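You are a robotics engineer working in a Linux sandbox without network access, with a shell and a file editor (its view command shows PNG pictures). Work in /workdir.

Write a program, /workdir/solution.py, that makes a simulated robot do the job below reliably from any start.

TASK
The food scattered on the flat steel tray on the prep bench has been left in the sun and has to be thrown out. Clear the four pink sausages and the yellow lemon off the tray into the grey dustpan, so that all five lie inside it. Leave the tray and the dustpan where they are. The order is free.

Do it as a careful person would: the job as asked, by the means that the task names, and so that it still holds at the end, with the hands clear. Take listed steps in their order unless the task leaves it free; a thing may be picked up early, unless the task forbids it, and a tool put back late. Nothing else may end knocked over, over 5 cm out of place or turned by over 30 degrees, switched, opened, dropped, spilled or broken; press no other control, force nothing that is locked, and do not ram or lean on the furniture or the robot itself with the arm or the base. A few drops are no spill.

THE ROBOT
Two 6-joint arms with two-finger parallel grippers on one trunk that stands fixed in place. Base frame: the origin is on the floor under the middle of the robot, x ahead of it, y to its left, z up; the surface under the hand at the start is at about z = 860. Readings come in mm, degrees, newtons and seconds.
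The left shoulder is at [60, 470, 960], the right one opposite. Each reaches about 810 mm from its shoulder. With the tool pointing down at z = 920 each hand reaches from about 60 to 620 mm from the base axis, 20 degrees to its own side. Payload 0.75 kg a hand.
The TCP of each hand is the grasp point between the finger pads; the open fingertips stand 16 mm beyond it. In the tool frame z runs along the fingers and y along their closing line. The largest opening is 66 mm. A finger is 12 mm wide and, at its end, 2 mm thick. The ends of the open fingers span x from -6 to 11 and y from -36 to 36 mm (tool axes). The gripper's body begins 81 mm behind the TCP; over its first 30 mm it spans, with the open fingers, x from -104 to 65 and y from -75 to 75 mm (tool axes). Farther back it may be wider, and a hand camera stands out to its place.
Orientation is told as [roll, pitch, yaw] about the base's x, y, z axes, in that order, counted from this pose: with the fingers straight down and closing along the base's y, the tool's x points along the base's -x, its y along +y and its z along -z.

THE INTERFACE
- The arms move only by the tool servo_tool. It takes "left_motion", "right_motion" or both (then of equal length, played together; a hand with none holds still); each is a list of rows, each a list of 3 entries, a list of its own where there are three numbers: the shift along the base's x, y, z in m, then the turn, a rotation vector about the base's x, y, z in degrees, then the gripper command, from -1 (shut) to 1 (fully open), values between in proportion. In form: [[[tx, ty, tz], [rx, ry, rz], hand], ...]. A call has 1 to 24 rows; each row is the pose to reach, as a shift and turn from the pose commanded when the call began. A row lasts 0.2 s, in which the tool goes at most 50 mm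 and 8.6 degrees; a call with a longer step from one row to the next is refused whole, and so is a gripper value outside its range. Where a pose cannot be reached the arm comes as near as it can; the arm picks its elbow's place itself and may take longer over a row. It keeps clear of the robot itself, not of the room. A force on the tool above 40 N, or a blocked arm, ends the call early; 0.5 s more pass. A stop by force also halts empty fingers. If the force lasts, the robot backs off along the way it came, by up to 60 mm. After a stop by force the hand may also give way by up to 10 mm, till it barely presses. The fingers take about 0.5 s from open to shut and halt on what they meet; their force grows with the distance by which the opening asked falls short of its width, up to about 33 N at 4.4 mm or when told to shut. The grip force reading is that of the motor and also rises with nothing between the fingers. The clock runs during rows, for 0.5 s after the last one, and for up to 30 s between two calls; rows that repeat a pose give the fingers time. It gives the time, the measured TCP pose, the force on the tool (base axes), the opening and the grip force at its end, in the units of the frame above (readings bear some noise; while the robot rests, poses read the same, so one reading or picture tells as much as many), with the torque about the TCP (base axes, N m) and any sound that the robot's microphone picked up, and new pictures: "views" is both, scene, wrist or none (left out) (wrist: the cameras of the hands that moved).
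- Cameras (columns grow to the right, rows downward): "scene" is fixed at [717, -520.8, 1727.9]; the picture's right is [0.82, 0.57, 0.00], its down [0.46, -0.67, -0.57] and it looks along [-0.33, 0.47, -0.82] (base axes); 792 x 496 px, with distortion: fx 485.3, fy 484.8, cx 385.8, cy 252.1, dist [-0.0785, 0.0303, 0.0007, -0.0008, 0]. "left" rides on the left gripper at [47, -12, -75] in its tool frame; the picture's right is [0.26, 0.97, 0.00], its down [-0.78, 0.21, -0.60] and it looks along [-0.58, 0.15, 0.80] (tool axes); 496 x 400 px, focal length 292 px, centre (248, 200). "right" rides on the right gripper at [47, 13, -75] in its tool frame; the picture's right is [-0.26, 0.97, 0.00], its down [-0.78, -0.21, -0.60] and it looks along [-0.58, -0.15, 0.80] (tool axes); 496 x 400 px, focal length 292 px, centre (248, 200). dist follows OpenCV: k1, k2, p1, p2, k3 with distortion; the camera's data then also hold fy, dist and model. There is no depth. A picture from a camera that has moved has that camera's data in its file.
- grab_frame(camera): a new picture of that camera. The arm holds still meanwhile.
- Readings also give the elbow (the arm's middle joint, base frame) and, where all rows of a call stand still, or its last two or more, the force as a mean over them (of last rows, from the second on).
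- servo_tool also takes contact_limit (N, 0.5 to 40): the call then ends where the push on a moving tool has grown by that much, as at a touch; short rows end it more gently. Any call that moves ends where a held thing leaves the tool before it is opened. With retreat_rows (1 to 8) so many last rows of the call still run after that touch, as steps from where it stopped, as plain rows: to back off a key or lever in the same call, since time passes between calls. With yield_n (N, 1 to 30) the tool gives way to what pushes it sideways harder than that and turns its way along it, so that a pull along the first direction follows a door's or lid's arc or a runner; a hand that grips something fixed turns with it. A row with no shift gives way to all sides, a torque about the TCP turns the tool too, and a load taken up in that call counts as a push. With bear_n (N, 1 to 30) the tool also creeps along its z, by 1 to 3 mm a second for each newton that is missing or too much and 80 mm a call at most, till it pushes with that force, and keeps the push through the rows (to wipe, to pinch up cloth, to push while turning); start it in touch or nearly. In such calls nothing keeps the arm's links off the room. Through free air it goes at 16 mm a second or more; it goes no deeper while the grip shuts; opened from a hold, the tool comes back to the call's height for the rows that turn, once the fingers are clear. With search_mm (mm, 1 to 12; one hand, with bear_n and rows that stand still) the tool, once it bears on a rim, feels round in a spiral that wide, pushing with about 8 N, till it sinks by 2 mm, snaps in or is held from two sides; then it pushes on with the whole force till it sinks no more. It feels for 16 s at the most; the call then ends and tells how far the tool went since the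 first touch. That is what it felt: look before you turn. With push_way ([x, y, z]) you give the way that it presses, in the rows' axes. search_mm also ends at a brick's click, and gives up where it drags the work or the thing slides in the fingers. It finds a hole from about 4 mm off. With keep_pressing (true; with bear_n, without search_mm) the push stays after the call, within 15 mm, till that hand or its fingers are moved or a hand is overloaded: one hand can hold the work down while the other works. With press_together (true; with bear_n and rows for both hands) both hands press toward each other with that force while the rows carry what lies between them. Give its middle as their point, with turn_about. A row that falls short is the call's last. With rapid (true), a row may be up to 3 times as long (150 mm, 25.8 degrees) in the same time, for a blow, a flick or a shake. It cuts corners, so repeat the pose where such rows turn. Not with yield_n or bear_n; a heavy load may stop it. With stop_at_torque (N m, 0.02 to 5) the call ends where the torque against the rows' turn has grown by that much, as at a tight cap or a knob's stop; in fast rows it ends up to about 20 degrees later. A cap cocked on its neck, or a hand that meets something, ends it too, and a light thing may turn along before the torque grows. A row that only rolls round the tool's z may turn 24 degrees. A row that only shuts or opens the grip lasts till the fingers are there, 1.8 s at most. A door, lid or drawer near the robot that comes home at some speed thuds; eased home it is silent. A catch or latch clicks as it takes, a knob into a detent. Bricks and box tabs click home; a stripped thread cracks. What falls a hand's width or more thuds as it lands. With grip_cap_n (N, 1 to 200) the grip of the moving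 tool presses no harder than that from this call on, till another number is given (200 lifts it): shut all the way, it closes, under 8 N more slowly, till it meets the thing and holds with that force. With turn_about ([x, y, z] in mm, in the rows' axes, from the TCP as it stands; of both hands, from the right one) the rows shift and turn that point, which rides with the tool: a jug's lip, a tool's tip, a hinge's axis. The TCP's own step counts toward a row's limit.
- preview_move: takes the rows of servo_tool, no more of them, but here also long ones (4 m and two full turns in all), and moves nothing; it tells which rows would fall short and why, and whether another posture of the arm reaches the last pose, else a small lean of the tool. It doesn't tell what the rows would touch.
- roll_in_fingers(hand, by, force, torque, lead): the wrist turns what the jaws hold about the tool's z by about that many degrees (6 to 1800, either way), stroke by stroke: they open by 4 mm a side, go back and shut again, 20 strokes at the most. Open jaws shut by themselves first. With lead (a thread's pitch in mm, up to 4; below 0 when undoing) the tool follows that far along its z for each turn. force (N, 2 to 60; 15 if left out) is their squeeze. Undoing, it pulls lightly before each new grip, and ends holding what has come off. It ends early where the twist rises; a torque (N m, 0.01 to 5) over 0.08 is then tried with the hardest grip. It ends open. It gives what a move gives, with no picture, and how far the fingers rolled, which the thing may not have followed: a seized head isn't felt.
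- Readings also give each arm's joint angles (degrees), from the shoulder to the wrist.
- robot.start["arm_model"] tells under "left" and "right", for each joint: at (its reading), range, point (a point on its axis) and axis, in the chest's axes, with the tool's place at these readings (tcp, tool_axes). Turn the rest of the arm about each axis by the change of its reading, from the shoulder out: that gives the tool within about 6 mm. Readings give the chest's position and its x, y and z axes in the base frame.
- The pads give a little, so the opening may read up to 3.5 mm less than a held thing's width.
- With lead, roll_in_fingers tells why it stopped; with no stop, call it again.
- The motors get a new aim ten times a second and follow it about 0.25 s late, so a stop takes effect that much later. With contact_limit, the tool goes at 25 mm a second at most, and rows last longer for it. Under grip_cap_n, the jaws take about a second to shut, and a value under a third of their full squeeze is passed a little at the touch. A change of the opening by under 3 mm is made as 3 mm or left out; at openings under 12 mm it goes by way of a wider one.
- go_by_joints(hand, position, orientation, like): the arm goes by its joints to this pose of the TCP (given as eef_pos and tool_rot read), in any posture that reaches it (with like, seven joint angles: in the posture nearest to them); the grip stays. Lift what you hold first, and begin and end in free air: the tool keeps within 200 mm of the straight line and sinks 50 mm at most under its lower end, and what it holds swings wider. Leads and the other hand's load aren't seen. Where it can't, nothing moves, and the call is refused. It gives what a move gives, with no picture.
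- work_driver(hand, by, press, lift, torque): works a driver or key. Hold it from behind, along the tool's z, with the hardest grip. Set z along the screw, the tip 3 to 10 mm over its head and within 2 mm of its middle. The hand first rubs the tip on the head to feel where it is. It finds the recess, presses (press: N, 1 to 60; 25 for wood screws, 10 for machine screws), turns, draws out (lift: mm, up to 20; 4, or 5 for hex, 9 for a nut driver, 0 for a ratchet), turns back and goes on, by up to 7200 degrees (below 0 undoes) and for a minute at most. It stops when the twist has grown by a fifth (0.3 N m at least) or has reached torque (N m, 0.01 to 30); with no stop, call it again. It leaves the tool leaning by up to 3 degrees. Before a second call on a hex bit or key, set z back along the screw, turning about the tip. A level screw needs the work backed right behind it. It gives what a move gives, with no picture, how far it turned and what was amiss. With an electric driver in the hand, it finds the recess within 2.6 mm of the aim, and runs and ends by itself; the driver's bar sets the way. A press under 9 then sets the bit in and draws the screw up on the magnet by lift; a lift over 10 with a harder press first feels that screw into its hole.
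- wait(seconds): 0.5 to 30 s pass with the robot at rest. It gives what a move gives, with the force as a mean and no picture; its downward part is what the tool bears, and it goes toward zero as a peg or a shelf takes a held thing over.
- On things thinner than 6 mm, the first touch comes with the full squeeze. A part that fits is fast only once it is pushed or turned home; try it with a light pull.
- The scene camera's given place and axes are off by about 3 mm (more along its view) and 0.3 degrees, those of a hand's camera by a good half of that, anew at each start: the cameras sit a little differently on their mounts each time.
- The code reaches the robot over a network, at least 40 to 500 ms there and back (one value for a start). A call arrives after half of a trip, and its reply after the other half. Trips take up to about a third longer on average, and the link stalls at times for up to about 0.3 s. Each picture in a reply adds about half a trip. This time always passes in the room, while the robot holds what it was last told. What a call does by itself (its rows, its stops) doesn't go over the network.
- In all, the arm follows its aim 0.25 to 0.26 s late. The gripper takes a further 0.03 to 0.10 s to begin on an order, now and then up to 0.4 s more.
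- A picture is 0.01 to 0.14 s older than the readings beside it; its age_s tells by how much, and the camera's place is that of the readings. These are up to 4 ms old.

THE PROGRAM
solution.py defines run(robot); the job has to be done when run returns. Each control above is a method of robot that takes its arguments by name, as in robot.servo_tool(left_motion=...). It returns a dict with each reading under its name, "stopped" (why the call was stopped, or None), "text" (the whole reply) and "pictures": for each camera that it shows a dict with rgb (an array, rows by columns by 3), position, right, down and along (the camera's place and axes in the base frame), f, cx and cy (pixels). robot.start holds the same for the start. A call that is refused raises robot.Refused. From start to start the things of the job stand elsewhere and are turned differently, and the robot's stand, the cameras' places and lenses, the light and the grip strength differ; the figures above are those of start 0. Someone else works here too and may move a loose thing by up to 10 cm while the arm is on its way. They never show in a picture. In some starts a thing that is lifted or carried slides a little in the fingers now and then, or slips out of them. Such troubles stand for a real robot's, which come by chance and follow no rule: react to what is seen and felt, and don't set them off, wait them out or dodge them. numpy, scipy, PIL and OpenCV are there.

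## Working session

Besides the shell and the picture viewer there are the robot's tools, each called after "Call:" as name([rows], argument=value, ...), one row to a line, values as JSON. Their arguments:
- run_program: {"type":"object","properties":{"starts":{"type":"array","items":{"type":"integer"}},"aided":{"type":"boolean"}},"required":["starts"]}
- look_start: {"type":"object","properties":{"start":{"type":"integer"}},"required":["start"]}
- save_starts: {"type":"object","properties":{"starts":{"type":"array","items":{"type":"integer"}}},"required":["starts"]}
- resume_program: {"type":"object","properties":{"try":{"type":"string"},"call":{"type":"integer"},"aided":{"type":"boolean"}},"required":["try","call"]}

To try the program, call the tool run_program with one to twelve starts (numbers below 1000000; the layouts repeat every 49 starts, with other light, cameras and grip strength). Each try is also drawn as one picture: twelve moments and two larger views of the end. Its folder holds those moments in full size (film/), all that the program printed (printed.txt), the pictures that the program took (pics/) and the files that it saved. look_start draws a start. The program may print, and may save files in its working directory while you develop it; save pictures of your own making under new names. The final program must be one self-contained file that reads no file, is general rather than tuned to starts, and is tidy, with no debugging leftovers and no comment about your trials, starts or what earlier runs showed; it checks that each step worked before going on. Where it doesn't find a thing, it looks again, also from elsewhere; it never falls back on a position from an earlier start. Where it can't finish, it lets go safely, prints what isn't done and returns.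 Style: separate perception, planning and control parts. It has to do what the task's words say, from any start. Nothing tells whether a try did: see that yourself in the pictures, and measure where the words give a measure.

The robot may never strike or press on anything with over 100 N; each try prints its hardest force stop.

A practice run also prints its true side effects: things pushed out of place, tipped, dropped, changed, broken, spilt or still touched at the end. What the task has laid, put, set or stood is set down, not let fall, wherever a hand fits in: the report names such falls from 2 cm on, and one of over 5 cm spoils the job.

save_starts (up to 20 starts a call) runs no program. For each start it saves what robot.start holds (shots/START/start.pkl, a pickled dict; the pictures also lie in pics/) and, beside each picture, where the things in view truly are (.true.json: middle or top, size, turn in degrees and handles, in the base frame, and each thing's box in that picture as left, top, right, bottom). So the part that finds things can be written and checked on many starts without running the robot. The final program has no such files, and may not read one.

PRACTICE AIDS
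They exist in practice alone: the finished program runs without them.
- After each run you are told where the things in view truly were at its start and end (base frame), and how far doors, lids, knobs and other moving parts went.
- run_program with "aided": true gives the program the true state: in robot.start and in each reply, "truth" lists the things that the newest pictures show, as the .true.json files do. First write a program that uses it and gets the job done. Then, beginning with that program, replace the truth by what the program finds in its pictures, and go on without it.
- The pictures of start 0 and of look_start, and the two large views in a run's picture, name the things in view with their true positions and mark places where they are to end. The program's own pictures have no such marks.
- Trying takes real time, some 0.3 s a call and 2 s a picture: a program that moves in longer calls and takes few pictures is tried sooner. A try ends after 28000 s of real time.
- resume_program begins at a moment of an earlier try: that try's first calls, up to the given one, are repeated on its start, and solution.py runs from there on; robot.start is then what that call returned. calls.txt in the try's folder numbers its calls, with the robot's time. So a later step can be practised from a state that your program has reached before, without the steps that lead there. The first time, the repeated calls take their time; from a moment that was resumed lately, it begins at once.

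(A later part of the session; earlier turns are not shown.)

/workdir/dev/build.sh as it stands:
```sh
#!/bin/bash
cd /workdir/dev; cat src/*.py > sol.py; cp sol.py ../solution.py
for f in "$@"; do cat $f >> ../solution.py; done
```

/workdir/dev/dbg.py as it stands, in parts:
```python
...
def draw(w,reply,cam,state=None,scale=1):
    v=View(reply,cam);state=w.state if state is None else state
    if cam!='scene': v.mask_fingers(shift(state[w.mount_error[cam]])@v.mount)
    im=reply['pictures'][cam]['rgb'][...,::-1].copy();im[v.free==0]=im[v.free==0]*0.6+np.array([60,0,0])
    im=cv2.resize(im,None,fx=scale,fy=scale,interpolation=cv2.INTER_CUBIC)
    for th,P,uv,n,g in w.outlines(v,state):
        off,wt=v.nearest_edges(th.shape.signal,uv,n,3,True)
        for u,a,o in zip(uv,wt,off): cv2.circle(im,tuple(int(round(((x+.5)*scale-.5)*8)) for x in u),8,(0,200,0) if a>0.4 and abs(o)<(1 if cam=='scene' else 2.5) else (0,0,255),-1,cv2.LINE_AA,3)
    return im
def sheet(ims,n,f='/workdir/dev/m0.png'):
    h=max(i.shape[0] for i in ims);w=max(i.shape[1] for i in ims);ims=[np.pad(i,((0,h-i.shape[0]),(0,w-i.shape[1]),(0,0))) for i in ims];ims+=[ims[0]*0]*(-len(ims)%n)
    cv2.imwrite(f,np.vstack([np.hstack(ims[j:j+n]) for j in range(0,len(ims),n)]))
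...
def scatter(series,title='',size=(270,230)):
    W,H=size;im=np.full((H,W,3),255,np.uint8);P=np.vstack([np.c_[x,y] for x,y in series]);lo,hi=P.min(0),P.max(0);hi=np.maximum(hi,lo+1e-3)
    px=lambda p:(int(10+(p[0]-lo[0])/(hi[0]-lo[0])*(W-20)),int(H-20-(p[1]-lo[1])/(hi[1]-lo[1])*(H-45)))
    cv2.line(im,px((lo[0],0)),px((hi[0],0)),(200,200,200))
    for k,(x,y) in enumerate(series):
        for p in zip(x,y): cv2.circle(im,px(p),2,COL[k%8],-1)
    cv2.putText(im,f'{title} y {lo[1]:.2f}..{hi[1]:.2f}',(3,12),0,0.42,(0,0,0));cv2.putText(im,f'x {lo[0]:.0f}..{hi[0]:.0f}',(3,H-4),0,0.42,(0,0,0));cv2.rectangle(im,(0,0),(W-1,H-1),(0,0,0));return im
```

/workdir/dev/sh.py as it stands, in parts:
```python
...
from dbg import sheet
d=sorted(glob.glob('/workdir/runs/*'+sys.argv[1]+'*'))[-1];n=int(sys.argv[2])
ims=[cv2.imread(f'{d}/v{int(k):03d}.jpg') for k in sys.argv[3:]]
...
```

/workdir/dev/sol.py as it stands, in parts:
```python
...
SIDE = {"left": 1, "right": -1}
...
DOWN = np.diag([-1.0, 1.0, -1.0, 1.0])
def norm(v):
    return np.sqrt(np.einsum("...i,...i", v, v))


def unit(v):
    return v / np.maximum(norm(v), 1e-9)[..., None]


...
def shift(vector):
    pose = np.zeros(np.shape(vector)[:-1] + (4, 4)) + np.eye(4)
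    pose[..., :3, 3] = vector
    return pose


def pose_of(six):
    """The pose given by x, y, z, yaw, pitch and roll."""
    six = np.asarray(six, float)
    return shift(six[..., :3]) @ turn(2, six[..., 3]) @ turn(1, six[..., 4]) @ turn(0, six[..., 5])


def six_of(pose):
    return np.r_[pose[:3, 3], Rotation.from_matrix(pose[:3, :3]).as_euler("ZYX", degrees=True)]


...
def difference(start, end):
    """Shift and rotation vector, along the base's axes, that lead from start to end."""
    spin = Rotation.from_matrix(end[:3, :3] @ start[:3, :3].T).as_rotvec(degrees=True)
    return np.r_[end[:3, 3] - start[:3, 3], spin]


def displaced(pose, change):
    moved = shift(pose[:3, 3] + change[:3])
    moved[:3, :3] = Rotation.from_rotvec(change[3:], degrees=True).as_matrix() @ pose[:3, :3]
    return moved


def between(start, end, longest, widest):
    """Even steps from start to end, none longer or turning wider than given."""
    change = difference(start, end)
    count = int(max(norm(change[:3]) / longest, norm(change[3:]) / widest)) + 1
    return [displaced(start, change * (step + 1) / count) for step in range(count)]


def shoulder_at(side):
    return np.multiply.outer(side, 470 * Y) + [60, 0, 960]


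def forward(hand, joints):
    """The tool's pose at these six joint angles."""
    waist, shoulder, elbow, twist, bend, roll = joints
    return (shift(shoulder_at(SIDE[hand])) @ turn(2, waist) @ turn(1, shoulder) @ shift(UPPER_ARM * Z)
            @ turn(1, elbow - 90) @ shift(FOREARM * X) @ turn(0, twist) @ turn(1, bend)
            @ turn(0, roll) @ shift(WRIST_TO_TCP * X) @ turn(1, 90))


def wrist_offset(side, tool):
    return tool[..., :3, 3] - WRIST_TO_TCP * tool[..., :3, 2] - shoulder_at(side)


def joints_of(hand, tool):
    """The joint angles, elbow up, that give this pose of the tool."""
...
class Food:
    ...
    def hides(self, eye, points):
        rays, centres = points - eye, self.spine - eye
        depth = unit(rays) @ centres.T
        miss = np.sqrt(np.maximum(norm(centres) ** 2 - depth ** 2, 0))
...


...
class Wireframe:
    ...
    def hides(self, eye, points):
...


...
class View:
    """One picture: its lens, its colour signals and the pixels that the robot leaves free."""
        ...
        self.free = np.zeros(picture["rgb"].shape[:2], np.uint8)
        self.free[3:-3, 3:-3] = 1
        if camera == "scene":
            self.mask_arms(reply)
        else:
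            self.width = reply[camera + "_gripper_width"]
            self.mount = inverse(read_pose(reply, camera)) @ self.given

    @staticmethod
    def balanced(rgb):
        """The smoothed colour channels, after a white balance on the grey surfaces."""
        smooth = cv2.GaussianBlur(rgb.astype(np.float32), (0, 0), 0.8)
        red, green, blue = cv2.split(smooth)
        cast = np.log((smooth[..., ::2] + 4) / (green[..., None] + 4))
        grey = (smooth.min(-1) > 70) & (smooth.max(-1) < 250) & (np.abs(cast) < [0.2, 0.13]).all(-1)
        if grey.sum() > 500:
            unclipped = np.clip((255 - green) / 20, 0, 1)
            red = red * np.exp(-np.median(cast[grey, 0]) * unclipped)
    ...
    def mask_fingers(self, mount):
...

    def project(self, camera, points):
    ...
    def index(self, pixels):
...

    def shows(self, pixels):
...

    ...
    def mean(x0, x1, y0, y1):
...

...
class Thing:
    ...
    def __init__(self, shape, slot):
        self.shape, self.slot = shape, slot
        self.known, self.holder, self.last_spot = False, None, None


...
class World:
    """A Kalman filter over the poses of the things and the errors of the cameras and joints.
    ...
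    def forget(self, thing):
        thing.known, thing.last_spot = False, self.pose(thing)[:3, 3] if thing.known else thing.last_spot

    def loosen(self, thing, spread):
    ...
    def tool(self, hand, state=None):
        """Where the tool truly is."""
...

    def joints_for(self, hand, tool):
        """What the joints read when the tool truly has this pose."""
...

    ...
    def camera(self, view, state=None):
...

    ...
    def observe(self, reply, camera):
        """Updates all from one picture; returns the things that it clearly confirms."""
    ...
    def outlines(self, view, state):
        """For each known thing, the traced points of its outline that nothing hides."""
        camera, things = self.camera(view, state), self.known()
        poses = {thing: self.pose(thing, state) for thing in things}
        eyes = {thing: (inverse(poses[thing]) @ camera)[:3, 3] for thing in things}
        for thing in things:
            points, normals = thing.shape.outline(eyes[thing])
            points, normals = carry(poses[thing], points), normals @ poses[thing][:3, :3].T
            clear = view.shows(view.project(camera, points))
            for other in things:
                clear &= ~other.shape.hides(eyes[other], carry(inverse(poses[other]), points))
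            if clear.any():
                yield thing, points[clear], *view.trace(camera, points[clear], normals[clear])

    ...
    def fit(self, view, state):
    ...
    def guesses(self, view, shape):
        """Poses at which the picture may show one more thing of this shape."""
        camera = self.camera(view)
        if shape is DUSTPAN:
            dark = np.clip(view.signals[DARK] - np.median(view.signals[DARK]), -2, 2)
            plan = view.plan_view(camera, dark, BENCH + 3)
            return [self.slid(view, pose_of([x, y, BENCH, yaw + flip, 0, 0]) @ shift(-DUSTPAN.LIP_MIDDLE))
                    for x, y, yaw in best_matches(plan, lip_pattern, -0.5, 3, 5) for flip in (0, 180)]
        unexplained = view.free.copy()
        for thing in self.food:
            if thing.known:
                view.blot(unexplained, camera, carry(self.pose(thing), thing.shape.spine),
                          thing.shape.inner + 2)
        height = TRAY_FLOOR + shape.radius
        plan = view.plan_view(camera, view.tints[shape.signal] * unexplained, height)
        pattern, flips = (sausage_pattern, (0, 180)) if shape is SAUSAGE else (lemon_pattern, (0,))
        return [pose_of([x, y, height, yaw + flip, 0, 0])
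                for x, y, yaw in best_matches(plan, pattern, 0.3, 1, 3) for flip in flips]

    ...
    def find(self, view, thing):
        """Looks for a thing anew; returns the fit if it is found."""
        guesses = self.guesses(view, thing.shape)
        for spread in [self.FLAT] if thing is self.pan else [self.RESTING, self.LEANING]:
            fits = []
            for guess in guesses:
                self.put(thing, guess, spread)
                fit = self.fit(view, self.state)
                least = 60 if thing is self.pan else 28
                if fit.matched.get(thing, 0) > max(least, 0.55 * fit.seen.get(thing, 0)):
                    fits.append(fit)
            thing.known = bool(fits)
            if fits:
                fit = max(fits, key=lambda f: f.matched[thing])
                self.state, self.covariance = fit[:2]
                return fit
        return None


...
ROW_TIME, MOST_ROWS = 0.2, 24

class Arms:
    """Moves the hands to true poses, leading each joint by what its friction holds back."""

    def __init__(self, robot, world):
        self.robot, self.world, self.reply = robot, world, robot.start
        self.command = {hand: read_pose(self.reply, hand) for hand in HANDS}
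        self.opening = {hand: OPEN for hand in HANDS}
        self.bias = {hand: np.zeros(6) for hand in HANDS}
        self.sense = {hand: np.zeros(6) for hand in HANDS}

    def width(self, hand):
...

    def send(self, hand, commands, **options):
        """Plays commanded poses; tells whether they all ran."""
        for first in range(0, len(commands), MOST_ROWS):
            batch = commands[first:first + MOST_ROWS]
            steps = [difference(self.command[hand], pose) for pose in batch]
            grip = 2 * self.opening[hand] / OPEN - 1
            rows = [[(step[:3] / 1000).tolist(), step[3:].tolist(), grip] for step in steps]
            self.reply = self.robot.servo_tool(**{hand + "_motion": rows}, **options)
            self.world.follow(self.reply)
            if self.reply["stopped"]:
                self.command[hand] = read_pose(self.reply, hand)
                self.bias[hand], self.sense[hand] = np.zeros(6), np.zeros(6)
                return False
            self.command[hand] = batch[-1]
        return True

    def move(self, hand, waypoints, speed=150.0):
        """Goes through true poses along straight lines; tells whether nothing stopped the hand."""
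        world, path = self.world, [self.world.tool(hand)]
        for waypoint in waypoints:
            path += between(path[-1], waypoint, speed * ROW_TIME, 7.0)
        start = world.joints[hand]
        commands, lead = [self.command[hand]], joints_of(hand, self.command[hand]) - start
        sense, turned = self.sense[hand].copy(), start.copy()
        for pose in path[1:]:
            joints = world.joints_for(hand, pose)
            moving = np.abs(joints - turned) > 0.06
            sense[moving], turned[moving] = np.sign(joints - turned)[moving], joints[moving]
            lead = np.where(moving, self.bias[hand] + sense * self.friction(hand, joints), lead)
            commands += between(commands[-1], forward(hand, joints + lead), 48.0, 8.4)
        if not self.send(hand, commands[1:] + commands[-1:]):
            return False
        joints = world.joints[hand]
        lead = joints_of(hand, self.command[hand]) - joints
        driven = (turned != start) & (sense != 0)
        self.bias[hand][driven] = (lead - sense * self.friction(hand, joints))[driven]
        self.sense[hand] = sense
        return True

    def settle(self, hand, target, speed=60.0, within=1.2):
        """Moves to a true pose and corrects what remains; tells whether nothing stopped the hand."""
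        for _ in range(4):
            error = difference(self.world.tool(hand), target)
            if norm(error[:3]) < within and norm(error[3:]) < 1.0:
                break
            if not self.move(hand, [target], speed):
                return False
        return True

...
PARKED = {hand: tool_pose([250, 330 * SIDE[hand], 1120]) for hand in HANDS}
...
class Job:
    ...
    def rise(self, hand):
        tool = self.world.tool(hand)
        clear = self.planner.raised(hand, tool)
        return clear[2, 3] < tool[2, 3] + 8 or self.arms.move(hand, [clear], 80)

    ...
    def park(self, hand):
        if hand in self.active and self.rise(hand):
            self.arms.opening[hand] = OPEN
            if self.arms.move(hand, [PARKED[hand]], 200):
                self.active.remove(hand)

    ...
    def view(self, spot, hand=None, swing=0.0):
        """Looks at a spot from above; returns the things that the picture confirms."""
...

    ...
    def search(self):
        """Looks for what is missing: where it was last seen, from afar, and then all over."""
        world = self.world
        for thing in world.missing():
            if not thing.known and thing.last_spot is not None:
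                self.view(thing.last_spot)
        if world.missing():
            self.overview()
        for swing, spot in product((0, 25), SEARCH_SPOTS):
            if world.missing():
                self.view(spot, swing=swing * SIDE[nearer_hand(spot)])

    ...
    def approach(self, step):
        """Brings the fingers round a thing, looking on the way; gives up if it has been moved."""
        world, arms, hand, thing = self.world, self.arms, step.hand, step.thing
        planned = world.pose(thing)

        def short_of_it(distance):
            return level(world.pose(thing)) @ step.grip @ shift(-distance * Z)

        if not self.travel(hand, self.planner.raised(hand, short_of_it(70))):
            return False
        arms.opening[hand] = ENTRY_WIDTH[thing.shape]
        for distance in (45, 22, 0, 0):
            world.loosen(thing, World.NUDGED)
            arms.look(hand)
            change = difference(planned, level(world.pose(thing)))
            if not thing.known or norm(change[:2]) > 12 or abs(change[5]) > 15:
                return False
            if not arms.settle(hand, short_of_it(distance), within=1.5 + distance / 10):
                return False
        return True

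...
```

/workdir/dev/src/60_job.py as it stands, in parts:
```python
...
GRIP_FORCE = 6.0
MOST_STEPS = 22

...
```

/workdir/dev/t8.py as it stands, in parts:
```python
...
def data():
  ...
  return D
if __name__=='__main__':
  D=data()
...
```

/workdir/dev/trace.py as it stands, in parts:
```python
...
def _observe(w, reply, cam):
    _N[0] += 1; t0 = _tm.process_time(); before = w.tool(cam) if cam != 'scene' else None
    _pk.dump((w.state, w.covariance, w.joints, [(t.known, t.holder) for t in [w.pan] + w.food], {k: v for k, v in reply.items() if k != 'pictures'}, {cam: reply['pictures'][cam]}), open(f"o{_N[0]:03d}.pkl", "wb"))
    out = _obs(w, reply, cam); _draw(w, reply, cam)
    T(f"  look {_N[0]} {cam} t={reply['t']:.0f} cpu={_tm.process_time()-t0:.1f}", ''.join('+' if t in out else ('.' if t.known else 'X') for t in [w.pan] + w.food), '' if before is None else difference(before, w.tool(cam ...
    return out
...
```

View /workdir/dev/m0.png

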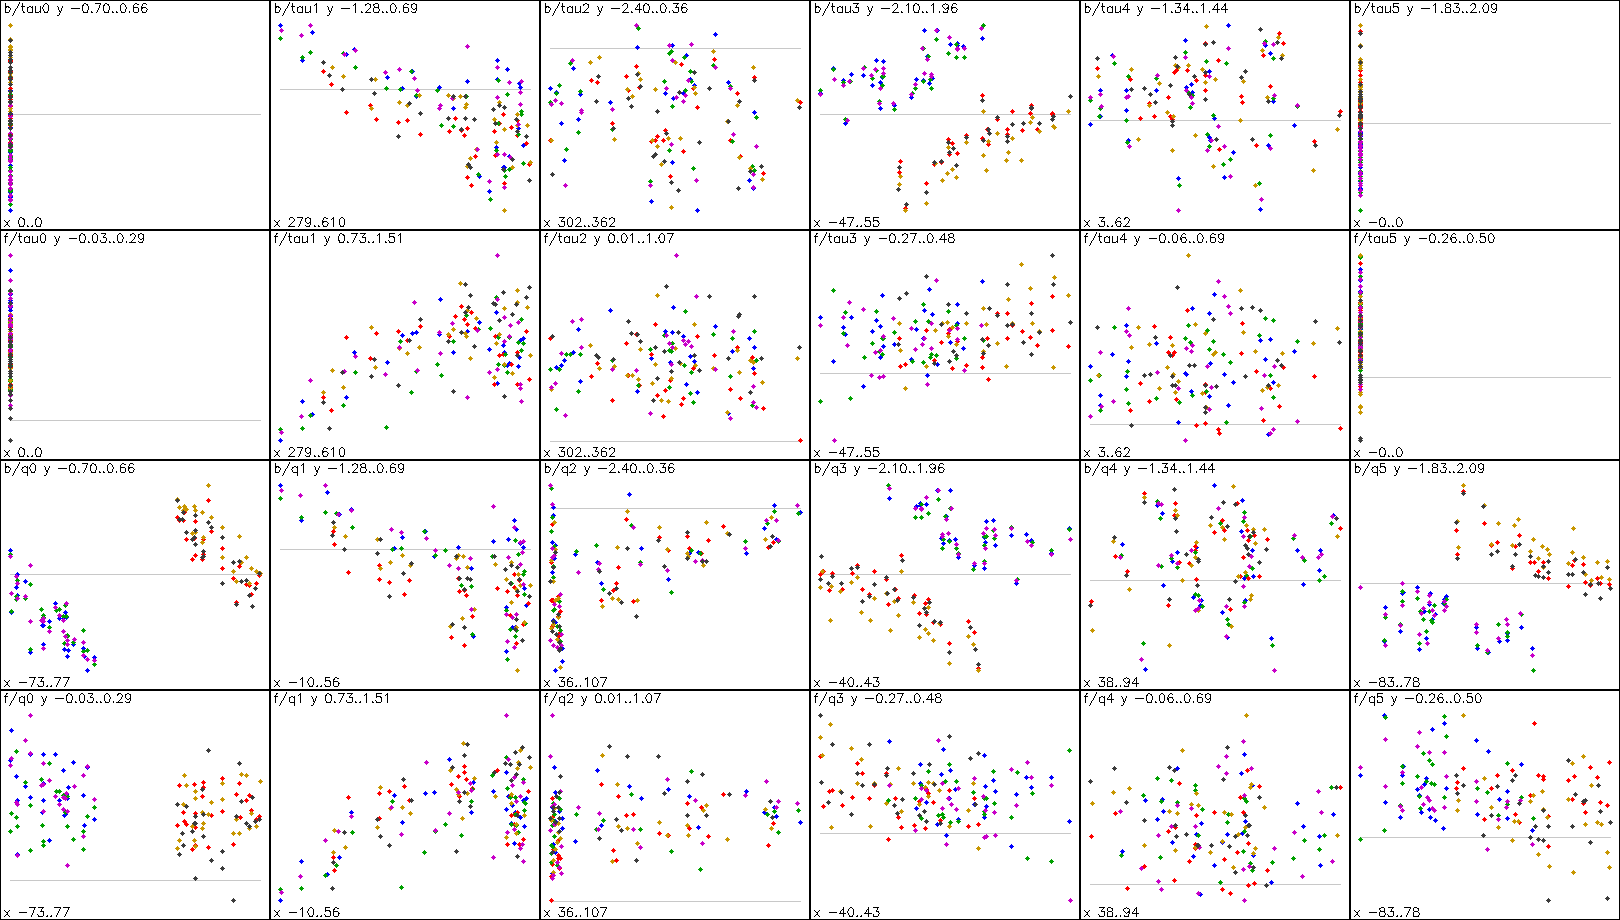

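```bash
cd /workdir/dev; cat > t9.py <<'EOF'
from t8 import *
D=data()
rows=[];Q=[];B=[]
for h,q,b,f,tau in D:
    s=SIDE[h]
    for qq,bb in zip(q,b):
        T=forward(h,qq);d=difference(T,forward(h,qq+bb));six=six_of(T@DOWN)
        rows.append(np.r_[six*[1,s,1,s,1,s],d*[1,s,1,s,1,s]]);m=np.array([s,1,1,s,1,s]);Q.append(qq*m);B.append(bb*m)
R=np.array(rows);Q=np.array(Q);B=np.array(B)
print('std',R[:,6:].std(0),'mean',R[:,6:].mean(0))
for name,F in (('pose',R[:,:5]),('joints',Q),('xy',R[:,:2]),('xy+pitch',R[:,[0,1,4]])):
    A=np.c_[F-F.mean(0),np.ones(len(F))];c=np.linalg.lstsq(A,R[:,6:],rcond=None)[0];print(name,F.mean(0),'res',(R[:,6:]-A@c).std(0));print(c.T*100)
sheet([scatter([(R[k*26:k*26+26,i],R[k*26:k*26+26,6+j]) for k in range(6)],f'd{j}/p{i}') for i in (0,1,3,4) for j in range(6)],6)
EOF
python t9.py
```

```text
std [0.54 0.78 5.12 0.34 0.62 0.18] mean [ 1.27 -1.49  8.96 -0.29 -1.02  0.42]
pose [ 448.38  103.07 1004.67  -20.56  -27.18] res [0.41 0.52 1.4  0.14 0.12 0.11]
[[  -0.27    0.31   -1.71    0.47   -1.77  127.2 ]
 [   0.41   -0.42    2.43    1.25    0.43 -149.14]
 [   3.47   -3.69   -1.1     1.21   -0.41  896.22]
 [  -0.02    0.38   -0.07   -0.8     0.62  -28.57]
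 [  -0.35   -0.04    0.01    1.86   -0.85 -101.62]
 [   0.      0.     -0.07   -0.18   -1.25   42.15]]
joints [-48.91  36.22  56.59  12.57  66.37 -31.65] res [0.47 0.65 1.37 0.16 0.13 0.11]
[[   2.14    7.91    6.67    0.07    1.04   -0.63  127.2 ]
 [  -1.44   -9.54   -8.42    0.81   -2.11   -0.35 -149.14]
 [   0.21    9.86  -14.02    1.12  -14.7    -0.48  896.22]
 [   1.85   -0.19    1.13    0.29    1.07    0.51  -28.57]
 [  -0.96   -0.32    0.35   -1.35   -0.05   -1.93 -101.62]
 [  -0.34   -0.47   -0.7     0.12   -1.33    0.07   42.15]]
xy [448.38 103.07] res [0.51 0.71 1.42 0.19 0.28 0.17]
[[   0.1     0.16  127.2 ]
 [  -0.14   -0.34 -149.14]
 [   3.65   -3.77  896.22]
 [   0.02    0.42  -28.57]
 [  -0.41   -0.11 -101.62]
 [   0.06   -0.05   42.15]]
xy+pitch [448.38 103.07 -27.18] res [0.51 0.69 1.42 0.18 0.26 0.11]
[[   0.09    0.18   -0.4   127.2 ]
 [  -0.18   -0.27   -1.64 -149.14]
 [   3.66   -3.79    0.41  896.22]
 [   0.03    0.39    0.72  -28.57]
 [  -0.43   -0.07   -0.98 -101.62]
 [   0.03   -0.     -1.18   42.15]]
```

View /workdir/dev/m0.png

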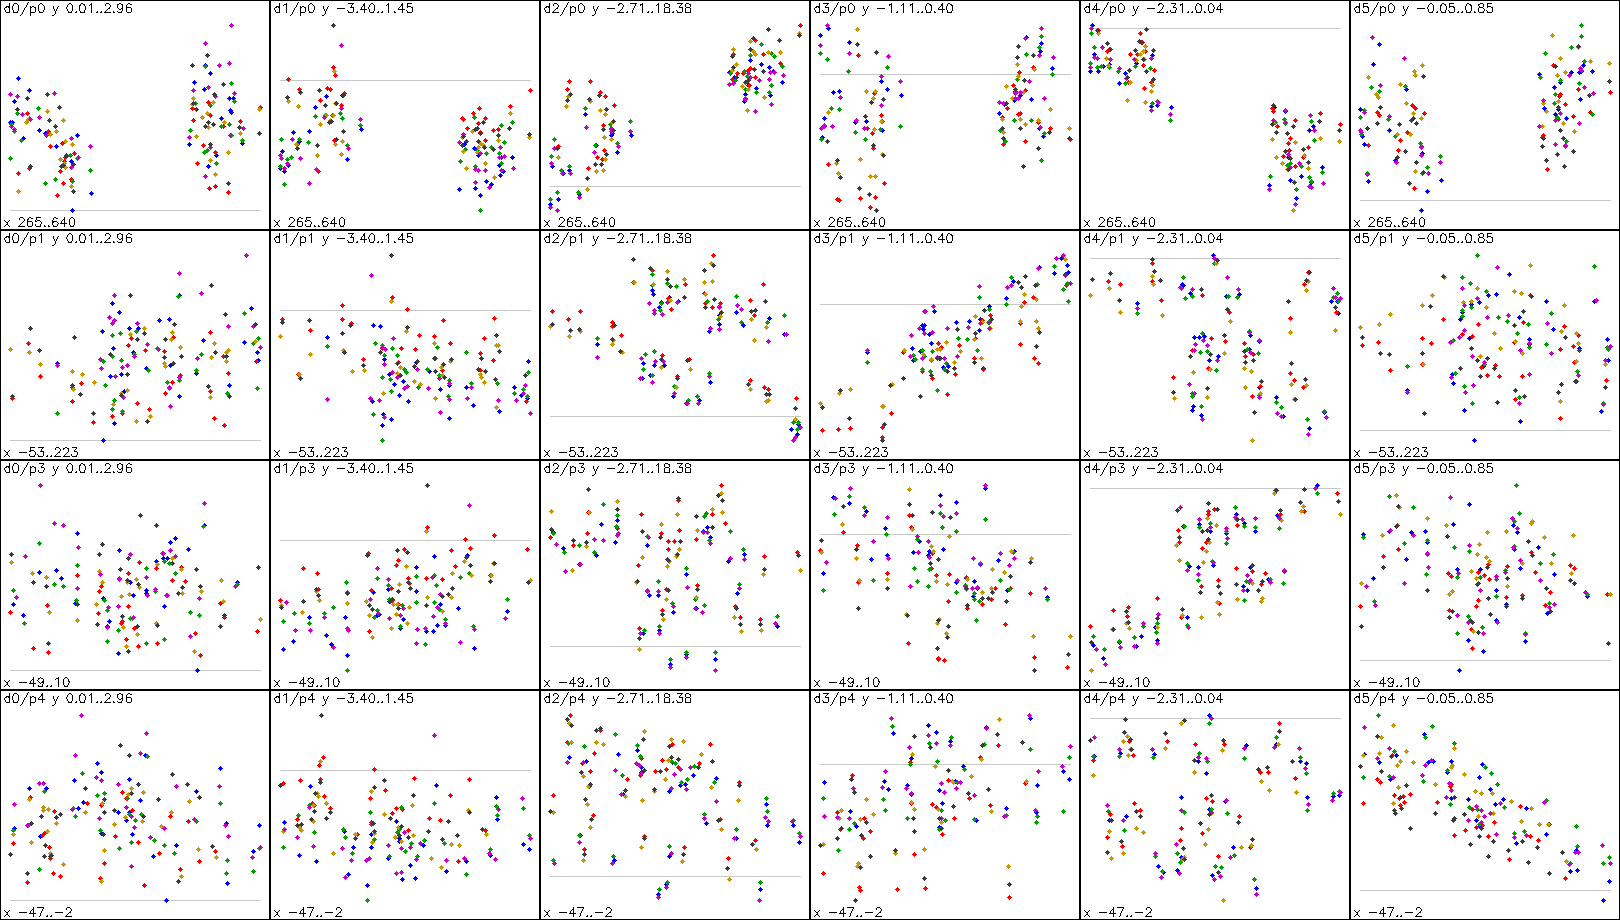

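```bash
cd /workdir/dev; cat > t9.py <<'EOF'
from t8 import *
D=data();R=[]
for h,q,b,f,tau in D:
    s=SIDE[h]
    for qq,bb in zip(q,b):
        T=forward(h,qq);d=difference(T,forward(h,qq+bb));o=(T[:3,3]-shoulder_at(s))*[1,1,0];u=unit(o);t=np.cross(u,Z)
        R.append([norm(o),d[:3]@u,d[:3]@t*s,d[2],d[3:]@u*s,d[3:]@t,d[5]*s])
R=np.array(R);A=np.c_[R[:,0],np.ones(len(R))];c=np.linalg.lstsq(A,R[:,1:],rcond=None)[0];print(c.T*[100,1],(R[:,1:]-A@c).std(0),R[:,1:].mean(0),R[:,0].min(),R[:,0].max())
EOF
python t9.py
```

```text
[[  0.09   1.41]
 [  0.25  -1.13]
 [  5.08 -18.74]
 [  0.14  -0.32]
 [  0.43  -1.36]
 [  0.08  -0.  ]] [0.8  0.62 1.38 0.4  0.21 0.17] [1.9  0.23 8.96 0.45 1.   0.42] 323.7833969471058 685.3044332480483
```

```bash
cd /workdir/dev; python - <<'EOF'
p='src/30_perception.py'; s=open(p).read()
s=s.replace('''            clear = view.shows(view.project(camera, points))
''','''            sight = camera[:3, 3] - points
            clear = view.shows(view.project(camera, points)) & (sight[:, 2] > 0.55 * norm(sight) - 85)
''')
s=s.replace('''"""For each known thing, the traced points of its outline that nothing hides."""''','''"""For each known thing, the traced points of its outline that are in plain view."""''')
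s=s.replace("self.known, self.holder, self.last_spot = False, None, None","self.known, self.holder, self.last_pose = False, None, None")
s=s.replace('''        thing.known, thing.last_spot = False, self.pose(thing)[:3, 3] if thing.known else thing.last_spot
''','''        if thing.known:
            thing.known, thing.last_pose, thing.holder = False, self.pose(thing), None
''')
s=s.replace('''        guesses = self.guesses(view, thing.shape)
''','''        guesses = self.guesses(view, thing.shape)
        if thing is self.pan and thing.last_pose is not None:
            guesses.append(thing.last_pose)
''')
open(p,'w').write(s)
p='src/60_job.py'; s=open(p).read()
s=s.replace('''thing.last_spot is not None:
                self.view(thing.last_spot)''','''thing.last_pose is not None:
                self.view(thing.last_pose[:3, 3])''')
s=s.replace("if not thing.known or norm(change[:2])","if not (thing.known and world.pan.known) or norm(change[:2])")
open(p,'w').write(s)
p='src/50_control.py'; s=open(p).read()
a=s.index("    @staticmethod\n    def friction"); b=s.index("    def send")
s=s[:a]+s[b:]
s=s.replace('''class Arms:
    """Moves the hands to true poses, leading each joint by what its friction holds back."""
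''','''def route(hand, start, end, longest, widest):
    """Steps along a straight line, turning the way that the wrist's range allows."""
    ends = np.array([six_of(pose @ DOWN) for pose in (start, end)])
    for six, pose in zip(ends, (start, end)):
        waist = joints_of(hand, pose)[0]
        six[3] = (six[3] - waist + 180) % 360 - 180 + waist
    change = ends[1] - ends[0]
    count = int(max(norm(change[:3]) / longest, norm(change[3:]) / widest)) + 1
    return pose_of(np.linspace(*ends, count + 1)[1:]) @ DOWN


def friction(hand, joints):
    """The lead, in degrees, that each joint needs before it moves."""
    radius = norm(wrist_offset(SIDE[hand], forward(hand, joints))[:2])
    return np.array([0.13, 0.45 + radius / 680, 0.3, 0.15, 0.2, 0.1])


def sag(hand, tool):
    """The shift and turn that make up for the outstretched arm's sag."""
    outward = (tool[:3, 3] - shoulder_at(SIDE[hand])) * [1, 1, 0]
    radius, outward = norm(outward), unit(outward)
    return np.r_[2 * outward + 0.05 * (radius - 370) * Z, 0.0043 * (radius - 315) * np.cross(outward, Z)]


class Arms:
    """Moves the hands to true poses, leading each joint by what friction and sag hold back."""
''')
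a=s.index("    def move(self"); b=s.index("    def settle")
s=s[:a]+'''    def lead(self, hand):
        """How far each joint's command, less the sag, is ahead of its reading."""
        command = self.command[hand]
        return joints_of(hand, displaced(command, -sag(hand, command))) - self.world.joints[hand]

    def move(self, hand, target, speed):
        """Goes straight to a true pose; tells whether nothing stopped the hand."""
        world, commands = self.world, [self.command[hand]]
        start, lead = world.joints[hand], self.lead(hand)
        sense, turned = self.sense[hand].copy(), start.copy()
        for pose in route(hand, world.tool(hand), target, speed * ROW_TIME, 7.0):
            joints = world.joints_for(hand, pose)
            moving = np.abs(joints - turned) > 0.08
            sense[moving], turned[moving] = np.sign(joints - turned)[moving], joints[moving]
            lead = np.where(moving, self.bias[hand] + sense * friction(hand, joints), lead)
            led = forward(hand, joints + lead)
            commands += between(commands[-1], displaced(led, sag(hand, led)), 48.0, 8.4)
        if not self.send(hand, commands[1:] + commands[-1:]):
            return False
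        surprise = self.lead(hand) - sense * friction(hand, world.joints[hand]) - self.bias[hand]
        self.bias[hand] += 0.6 * surprise * (turned != start)
        self.sense[hand] = sense
        return True

'''+s[b:]
s=s.replace("self.move(hand, [target], speed)","self.move(hand, target, speed)")
open(p,'w').write(s)
p='src/60_job.py'; s=open(p).read()
s=s.replace("[clear], 80","clear, 80").replace("[target], speed","target, speed").replace("[PARKED[hand]], 200","PARKED[hand], 200")
open(p,'w').write(s)
p='trace.py'; s=open(p).read()
s=s.replace("wps[-1]","wps")
open(p,'w').write(s)
EOF
./build.sh trace.py
cat > rp.py <<'EOF'
from sol import *; import pickle,glob,sys
from dbg import draw,sheet
np.set_printoptions(precision=1,suppress=True,linewidth=200)
def load(run,n):
    d=sorted(glob.glob('/workdir/runs/*'+run+'*'))[-1]
    st,cov,joints,flags,reply,pics=pickle.load(open(f'{d}/o{n:03d}.pkl','rb'));reply['pictures']=pics
    w=World(reply);w.state,w.covariance,w.joints=st,cov,joints
    for t,f in zip([w.pan]+w.food,flags):
        t.known,t.holder=f[:2]
        if len(f)>2: t.last_pose=f[2]
    return w,reply,list(pics)[0]
if __name__=='__main__':
    ims=[]
    for n in map(int,sys.argv[3:]):
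        w,reply,cam=load(sys.argv[1],n);out=w.observe(reply,cam);v=View(reply,cam)
        if cam!='scene': v.mask_fingers(shift(w.state[w.mount_error[cam]])@v.mount)
        f=w.fit(v,w.state);A=[w.pan]+w.food
        print(n,cam,''.join('+' if t in out else ('.' if t.known else 'X') for t in A),{A.index(t):f'{f.matched[t]:.0f}/{f.seen[t]}' for t in f.seen})
        im=draw(w,reply,cam);cv2.putText(im,str(n),(5,im.shape[0]-10),0,0.8,(255,255,0),2);ims.append(im)
    sheet(ims,int(sys.argv[2]))
EOF
sed -i 's/\[(t.known, t.holder) for t in/[(t.known, t.holder, t.last_pose) for t in/' trace.py; ./build.sh trace.py; python rp.py 010_ 4 30 31 32 42 43 44 45 46; grep -n "look 4[4-9]" ../runs/010_start8/trace.txt
```

```text
30 right ..+... {1: '3/13', 2: '53/53'}
31 right ..+... {1: '0/7', 2: '53/59'}
32 right ..+... {1: '0/6', 2: '46/60'}
42 right X++++X {1: '48/58', 2: '72/72', 3: '37/40', 4: '31/35'}
43 right X...+X {4: '33/35'}
44 right +...++ {0: '89/90', 4: '62/62', 5: '60/60'}
45 right .++... {1: '16/30', 2: '46/47', 3: '4/6'}
46 right ..+... {1: '0/8', 2: '52/58'}
216:  look 44 right t=144 cpu=1.6 +...++ [ 0.2  0.1 -0.2  0.1  0.1 -0. ]
226:  look 45 right t=149 cpu=0.2 +++.++ [ 0.2 -0.1  0.2  0.1 -0.1  0. ]
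229:  look 46 right t=152 cpu=0.2 ..+.++ [ 0.1  0.  -0.1  0.  -0.   0. ]
232:  look 47 right t=153 cpu=0.5 X.+..+ [-0.   0.  -0.1  0.   0.1  0. ]
235:  look 48 right t=155 cpu=0.4 X.+.XX [-0.  -0.   0.1 -0.   0.  -0. ]
239:  look 49 right t=158 cpu=0.2 X...XX [ 0. -0. -0. -0.  0. -0.]
```

View /workdir/dev/m0.png

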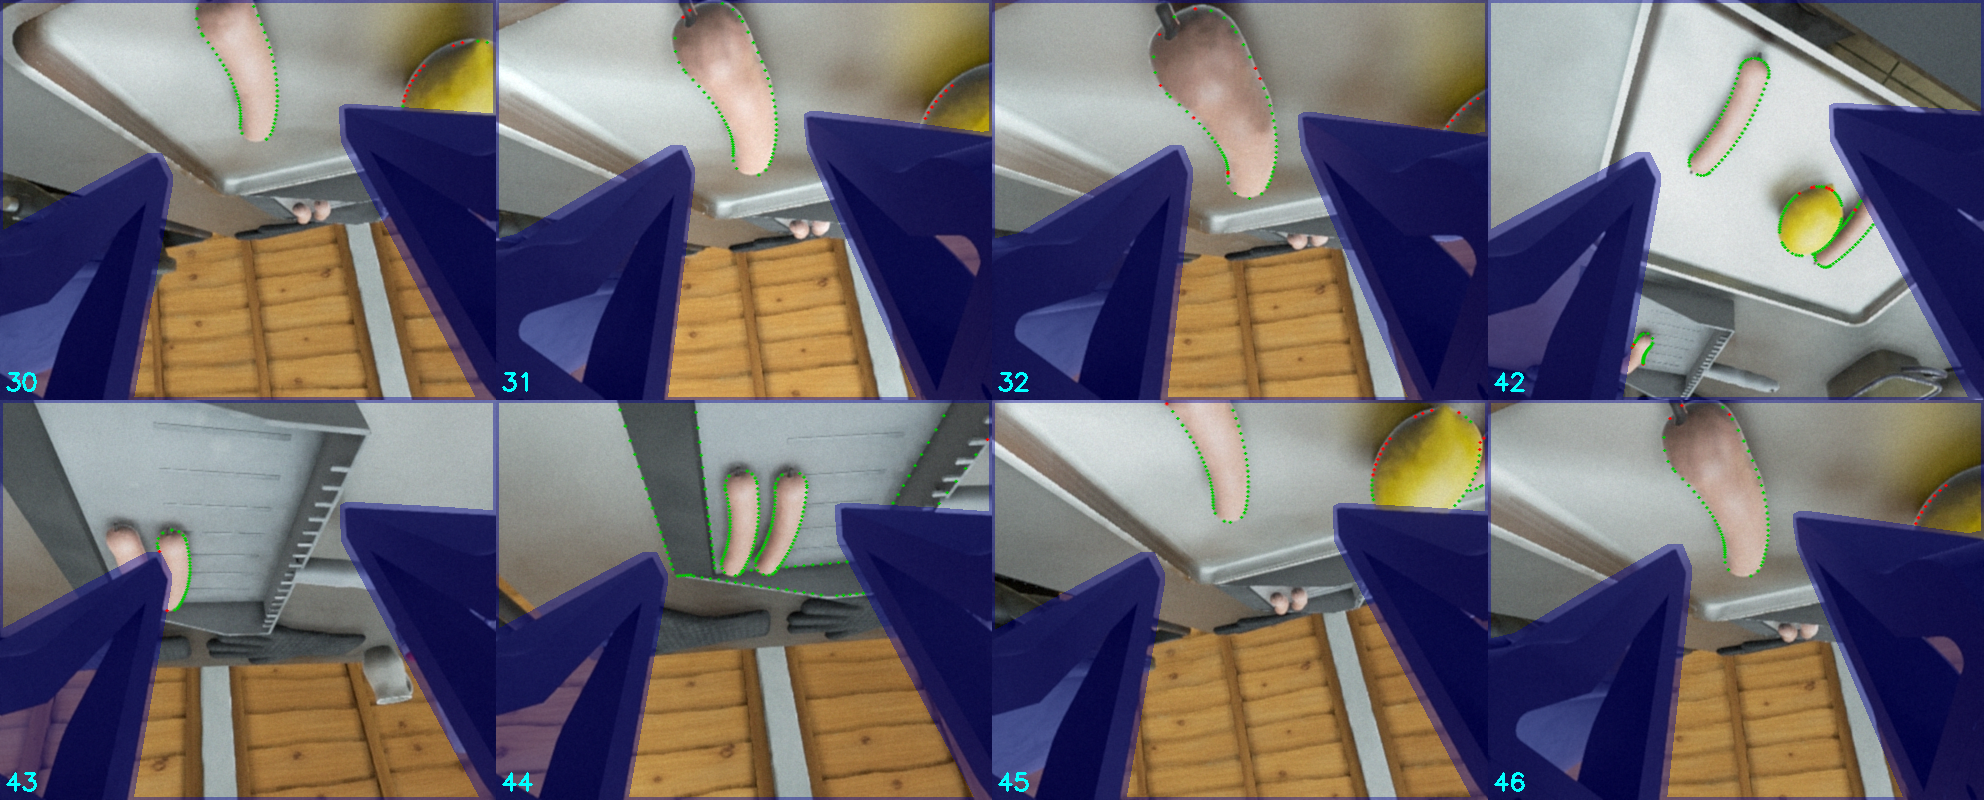

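```bash
cd /workdir/dev; sed -i 's/^MOST_STEPS = 22/MOST_STEPS = 14/' src/60_job.py; ./build.sh trace.py
```

```text
(no output)
```

Call:
run_program(starts=[8,0,7,14], aided=true)

```text
start 8: the program ran to its end; ended at 199 s after 144 calls; force stops 0; side effects: none; picture: runs/012_start8/film.png
truly, at the start (base frame, mm): lemon middle [340.0, -65.0, 892.0], turned 0.0 degrees; dustpan middle [660.0, -93.0, 892.0], turned -86.0 degrees; sausage middle [350.0, -190.0, 876.0], turned 2.0 degrees; sausage middle [360.0, -130.0, 876.0], turned -2.0 degrees; sausage middle [345.0, -5.0, 876.0], turned 2.0 degrees; sausage middle [350.0, 50.0, 876.0], turned 0.0 degrees; steel tray middle [350.0, -70.0, 870.0], turned -90.0 degrees; potato middle [370.0, 230.0, 886.0], turned 0.0 degrees
truly, at the end (base frame, mm): lemon middle [598.0, -199.0, 892.0], turned 13.0 degrees; dustpan middle [660.0, -93.0, 892.0], turned -86.0 degrees; sausage middle [714.0, -188.0, 877.0], turned -2.0 degrees; sausage middle [612.0, -132.0, 876.0], turned -163.0 degrees; sausage middle [606.0, -94.0, 876.0], turned 17.0 degrees; sausage middle [694.0, -130.0, 876.0], turned 37.0 degrees; potato middle [370.0, 230.0, 886.0], turned 0.0 degrees; steel tray middle [350.0, -70.0, 870.0], turned -90.0 degrees; serving spoon middle [330.0, 650.0, 871.0], turned -90.0 degrees; berry bowl middle [570.0, 435.0, 894.0], turned -90.0 degrees; middle bench drawer middle [434.0, 370.0, 742.0], slid to 0.0 (shut 0.0, open 360.0)
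truly, parts that move: middle bench drawer slides from 0 (shut) to 360 (open) mm: 0 at the start, 0 to 0 on the way, 0 at the end; dial turns from 0 (shut) to 355 (open) degrees: 0 at the start, 0 to 0 on the way, 0 at the end
All four sausages and the lemon lie in the dustpan.

start 0: the program ran to its end; ended at 387 s after 202 calls; force stops 0; side effects: none; picture: runs/012_start0/film.png
truly, at the start (base frame, mm): lemon middle [340.0, -15.0, 892.0], turned 0.0 degrees; dustpan middle [635.0, -61.0, 892.0], turned 93.0 degrees; sausage middle [350.0, -140.0, 876.0], turned 2.0 degrees; sausage middle [360.0, -80.0, 876.0], turned -2.0 degrees; sausage middle [345.0, 45.0, 876.0], turned 2.0 degrees; sausage middle [350.0, 100.0, 876.0], turned 0.0 degrees; steel tray middle [350.0, -20.0, 870.0], turned -90.0 degrees; potato middle [370.0, 280.0, 886.0], turned 0.0 degrees
truly, at the end (base frame, mm): lemon middle [552.0, 23.0, 893.0], turned 65.0 degrees; dustpan middle [643.0, -61.0, 892.0], turned 92.0 degrees; sausage middle [647.0, 24.0, 877.0], turned -37.0 degrees; sausage middle [583.0, -62.0, 876.0], turned -23.0 degrees; sausage middle [633.0, -17.0, 876.0], turned 139.0 degrees; sausage middle [692.0, 21.0, 876.0], turned -43.0 degrees; potato middle [370.0, 280.0, 886.0], turned 0.0 degrees; steel tray middle [350.0, -20.0, 870.0], turned -90.0 degrees; serving spoon middle [330.0, 700.0, 871.0], turned -90.0 degrees; berry bowl middle [570.0, 485.0, 894.0], turned -90.0 degrees; small enamel baking dish middle [625.0, 325.0, 890.0], turned 0.0 degrees
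truly, parts that move: middle bench drawer slides from 0 (shut) to 360 (open) mm: 0 at the start, 0 to 0 on the way, 0 at the end; dial turns from 0 (shut) to 355 (open) degrees: 0 at the start, 0 to 0 on the way, 0 at the end
All four sausages and the lemon lie in the dustpan.

start 7: the program ran to its end; ended at 286 s after 154 calls; force stops 0; side effects: none; picture: runs/012_start7/film.png
truly, at the start (base frame, mm): lemon middle [340.0, 35.0, 892.0], turned 0.0 degrees; dustpan middle [678.0, 96.0, 892.0], turned -88.0 degrees; sausage middle [350.0, -90.0, 876.0], turned 2.0 degrees; sausage middle [360.0, -30.0, 876.0], turned -2.0 degrees; sausage middle [345.0, 95.0, 876.0], turned 2.0 degrees; sausage middle [350.0, 150.0, 876.0], turned 0.0 degrees; potato middle [370.0, 330.0, 886.0], turned 0.0 degrees; steel tray middle [350.0, 30.0, 870.0], turned -90.0 degrees
truly, at the end (base frame, mm): lemon middle [610.0, 78.0, 892.0], turned 31.0 degrees; dustpan middle [676.0, 99.0, 892.0], turned -89.0 degrees; sausage middle [641.0, 45.0, 876.0], turned 14.0 degrees; sausage middle [688.0, -2.0, 877.0], turned 5.0 degrees; sausage middle [622.0, 11.0, 876.0], turned 20.0 degrees; sausage middle [715.0, 72.0, 876.0], turned -32.0 degrees; potato middle [370.0, 330.0, 886.0], turned 0.0 degrees; steel tray middle [350.0, 30.0, 870.0], turned -90.0 degrees; berry bowl middle [570.0, 535.0, 894.0], turned -90.0 degrees
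truly, parts that move: dial turns from 0 (shut) to 355 (open) degrees: 0 at the start, 0 to 0 on the way, 0 at the end
All four sausages and the lemon lie in the dustpan.

start 14: the program ran to its end; ended at 289 s after 169 calls; force stops 0; side effects: none; picture: runs/012_start14/film.png
truly, at the start (base frame, mm): lemon middle [340.0, 85.0, 892.0], turned 0.0 degrees; dustpan middle [661.0, -77.0, 892.0], turned 94.0 degrees; sausage middle [350.0, -40.0, 876.0], turned 2.0 degrees; sausage middle [360.0, 20.0, 876.0], turned -2.0 degrees; sausage middle [345.0, 145.0, 876.0], turned 2.0 degrees; sausage middle [350.0, 200.0, 876.0], turned 0.0 degrees; steel tray middle [350.0, 80.0, 870.0], turned -90.0 degrees; potato middle [370.0, 380.0, 886.0], turned 0.0 degrees
truly, at the end (base frame, mm): lemon middle [576.0, -9.0, 892.0], turned 116.0 degrees; dustpan middle [661.0, -77.0, 892.0], turned 94.0 degrees; sausage middle [677.0, -8.0, 876.0], turned -7.0 degrees; sausage middle [599.0, -64.0, 876.0], turned 38.0 degrees; sausage middle [657.0, -76.0, 876.0], turned 30.0 degrees; sausage middle [668.0, 24.0, 877.0], turned -10.0 degrees; potato middle [370.0, 380.0, 886.0], turned 0.0 degrees; steel tray middle [350.0, 80.0, 870.0], turned -90.0 degrees; igniter button middle [500.0, -500.0, 812.0], slid to -0.0 (shut 0.0, open 6.0); small enamel baking dish middle [625.0, 425.0, 890.0], turned 0.0 degrees
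truly, parts that move: dial turns from 0 (shut) to 355 (open) degrees: 0 at the start, 0 to 0 on the way, 0 at the end; igniter button slides from 0 (shut) to 6 (open) mm: -0 at the start, -0 to -0 on the way, -0 at the end
All four sausages and the lemon lie in the dustpan.
```

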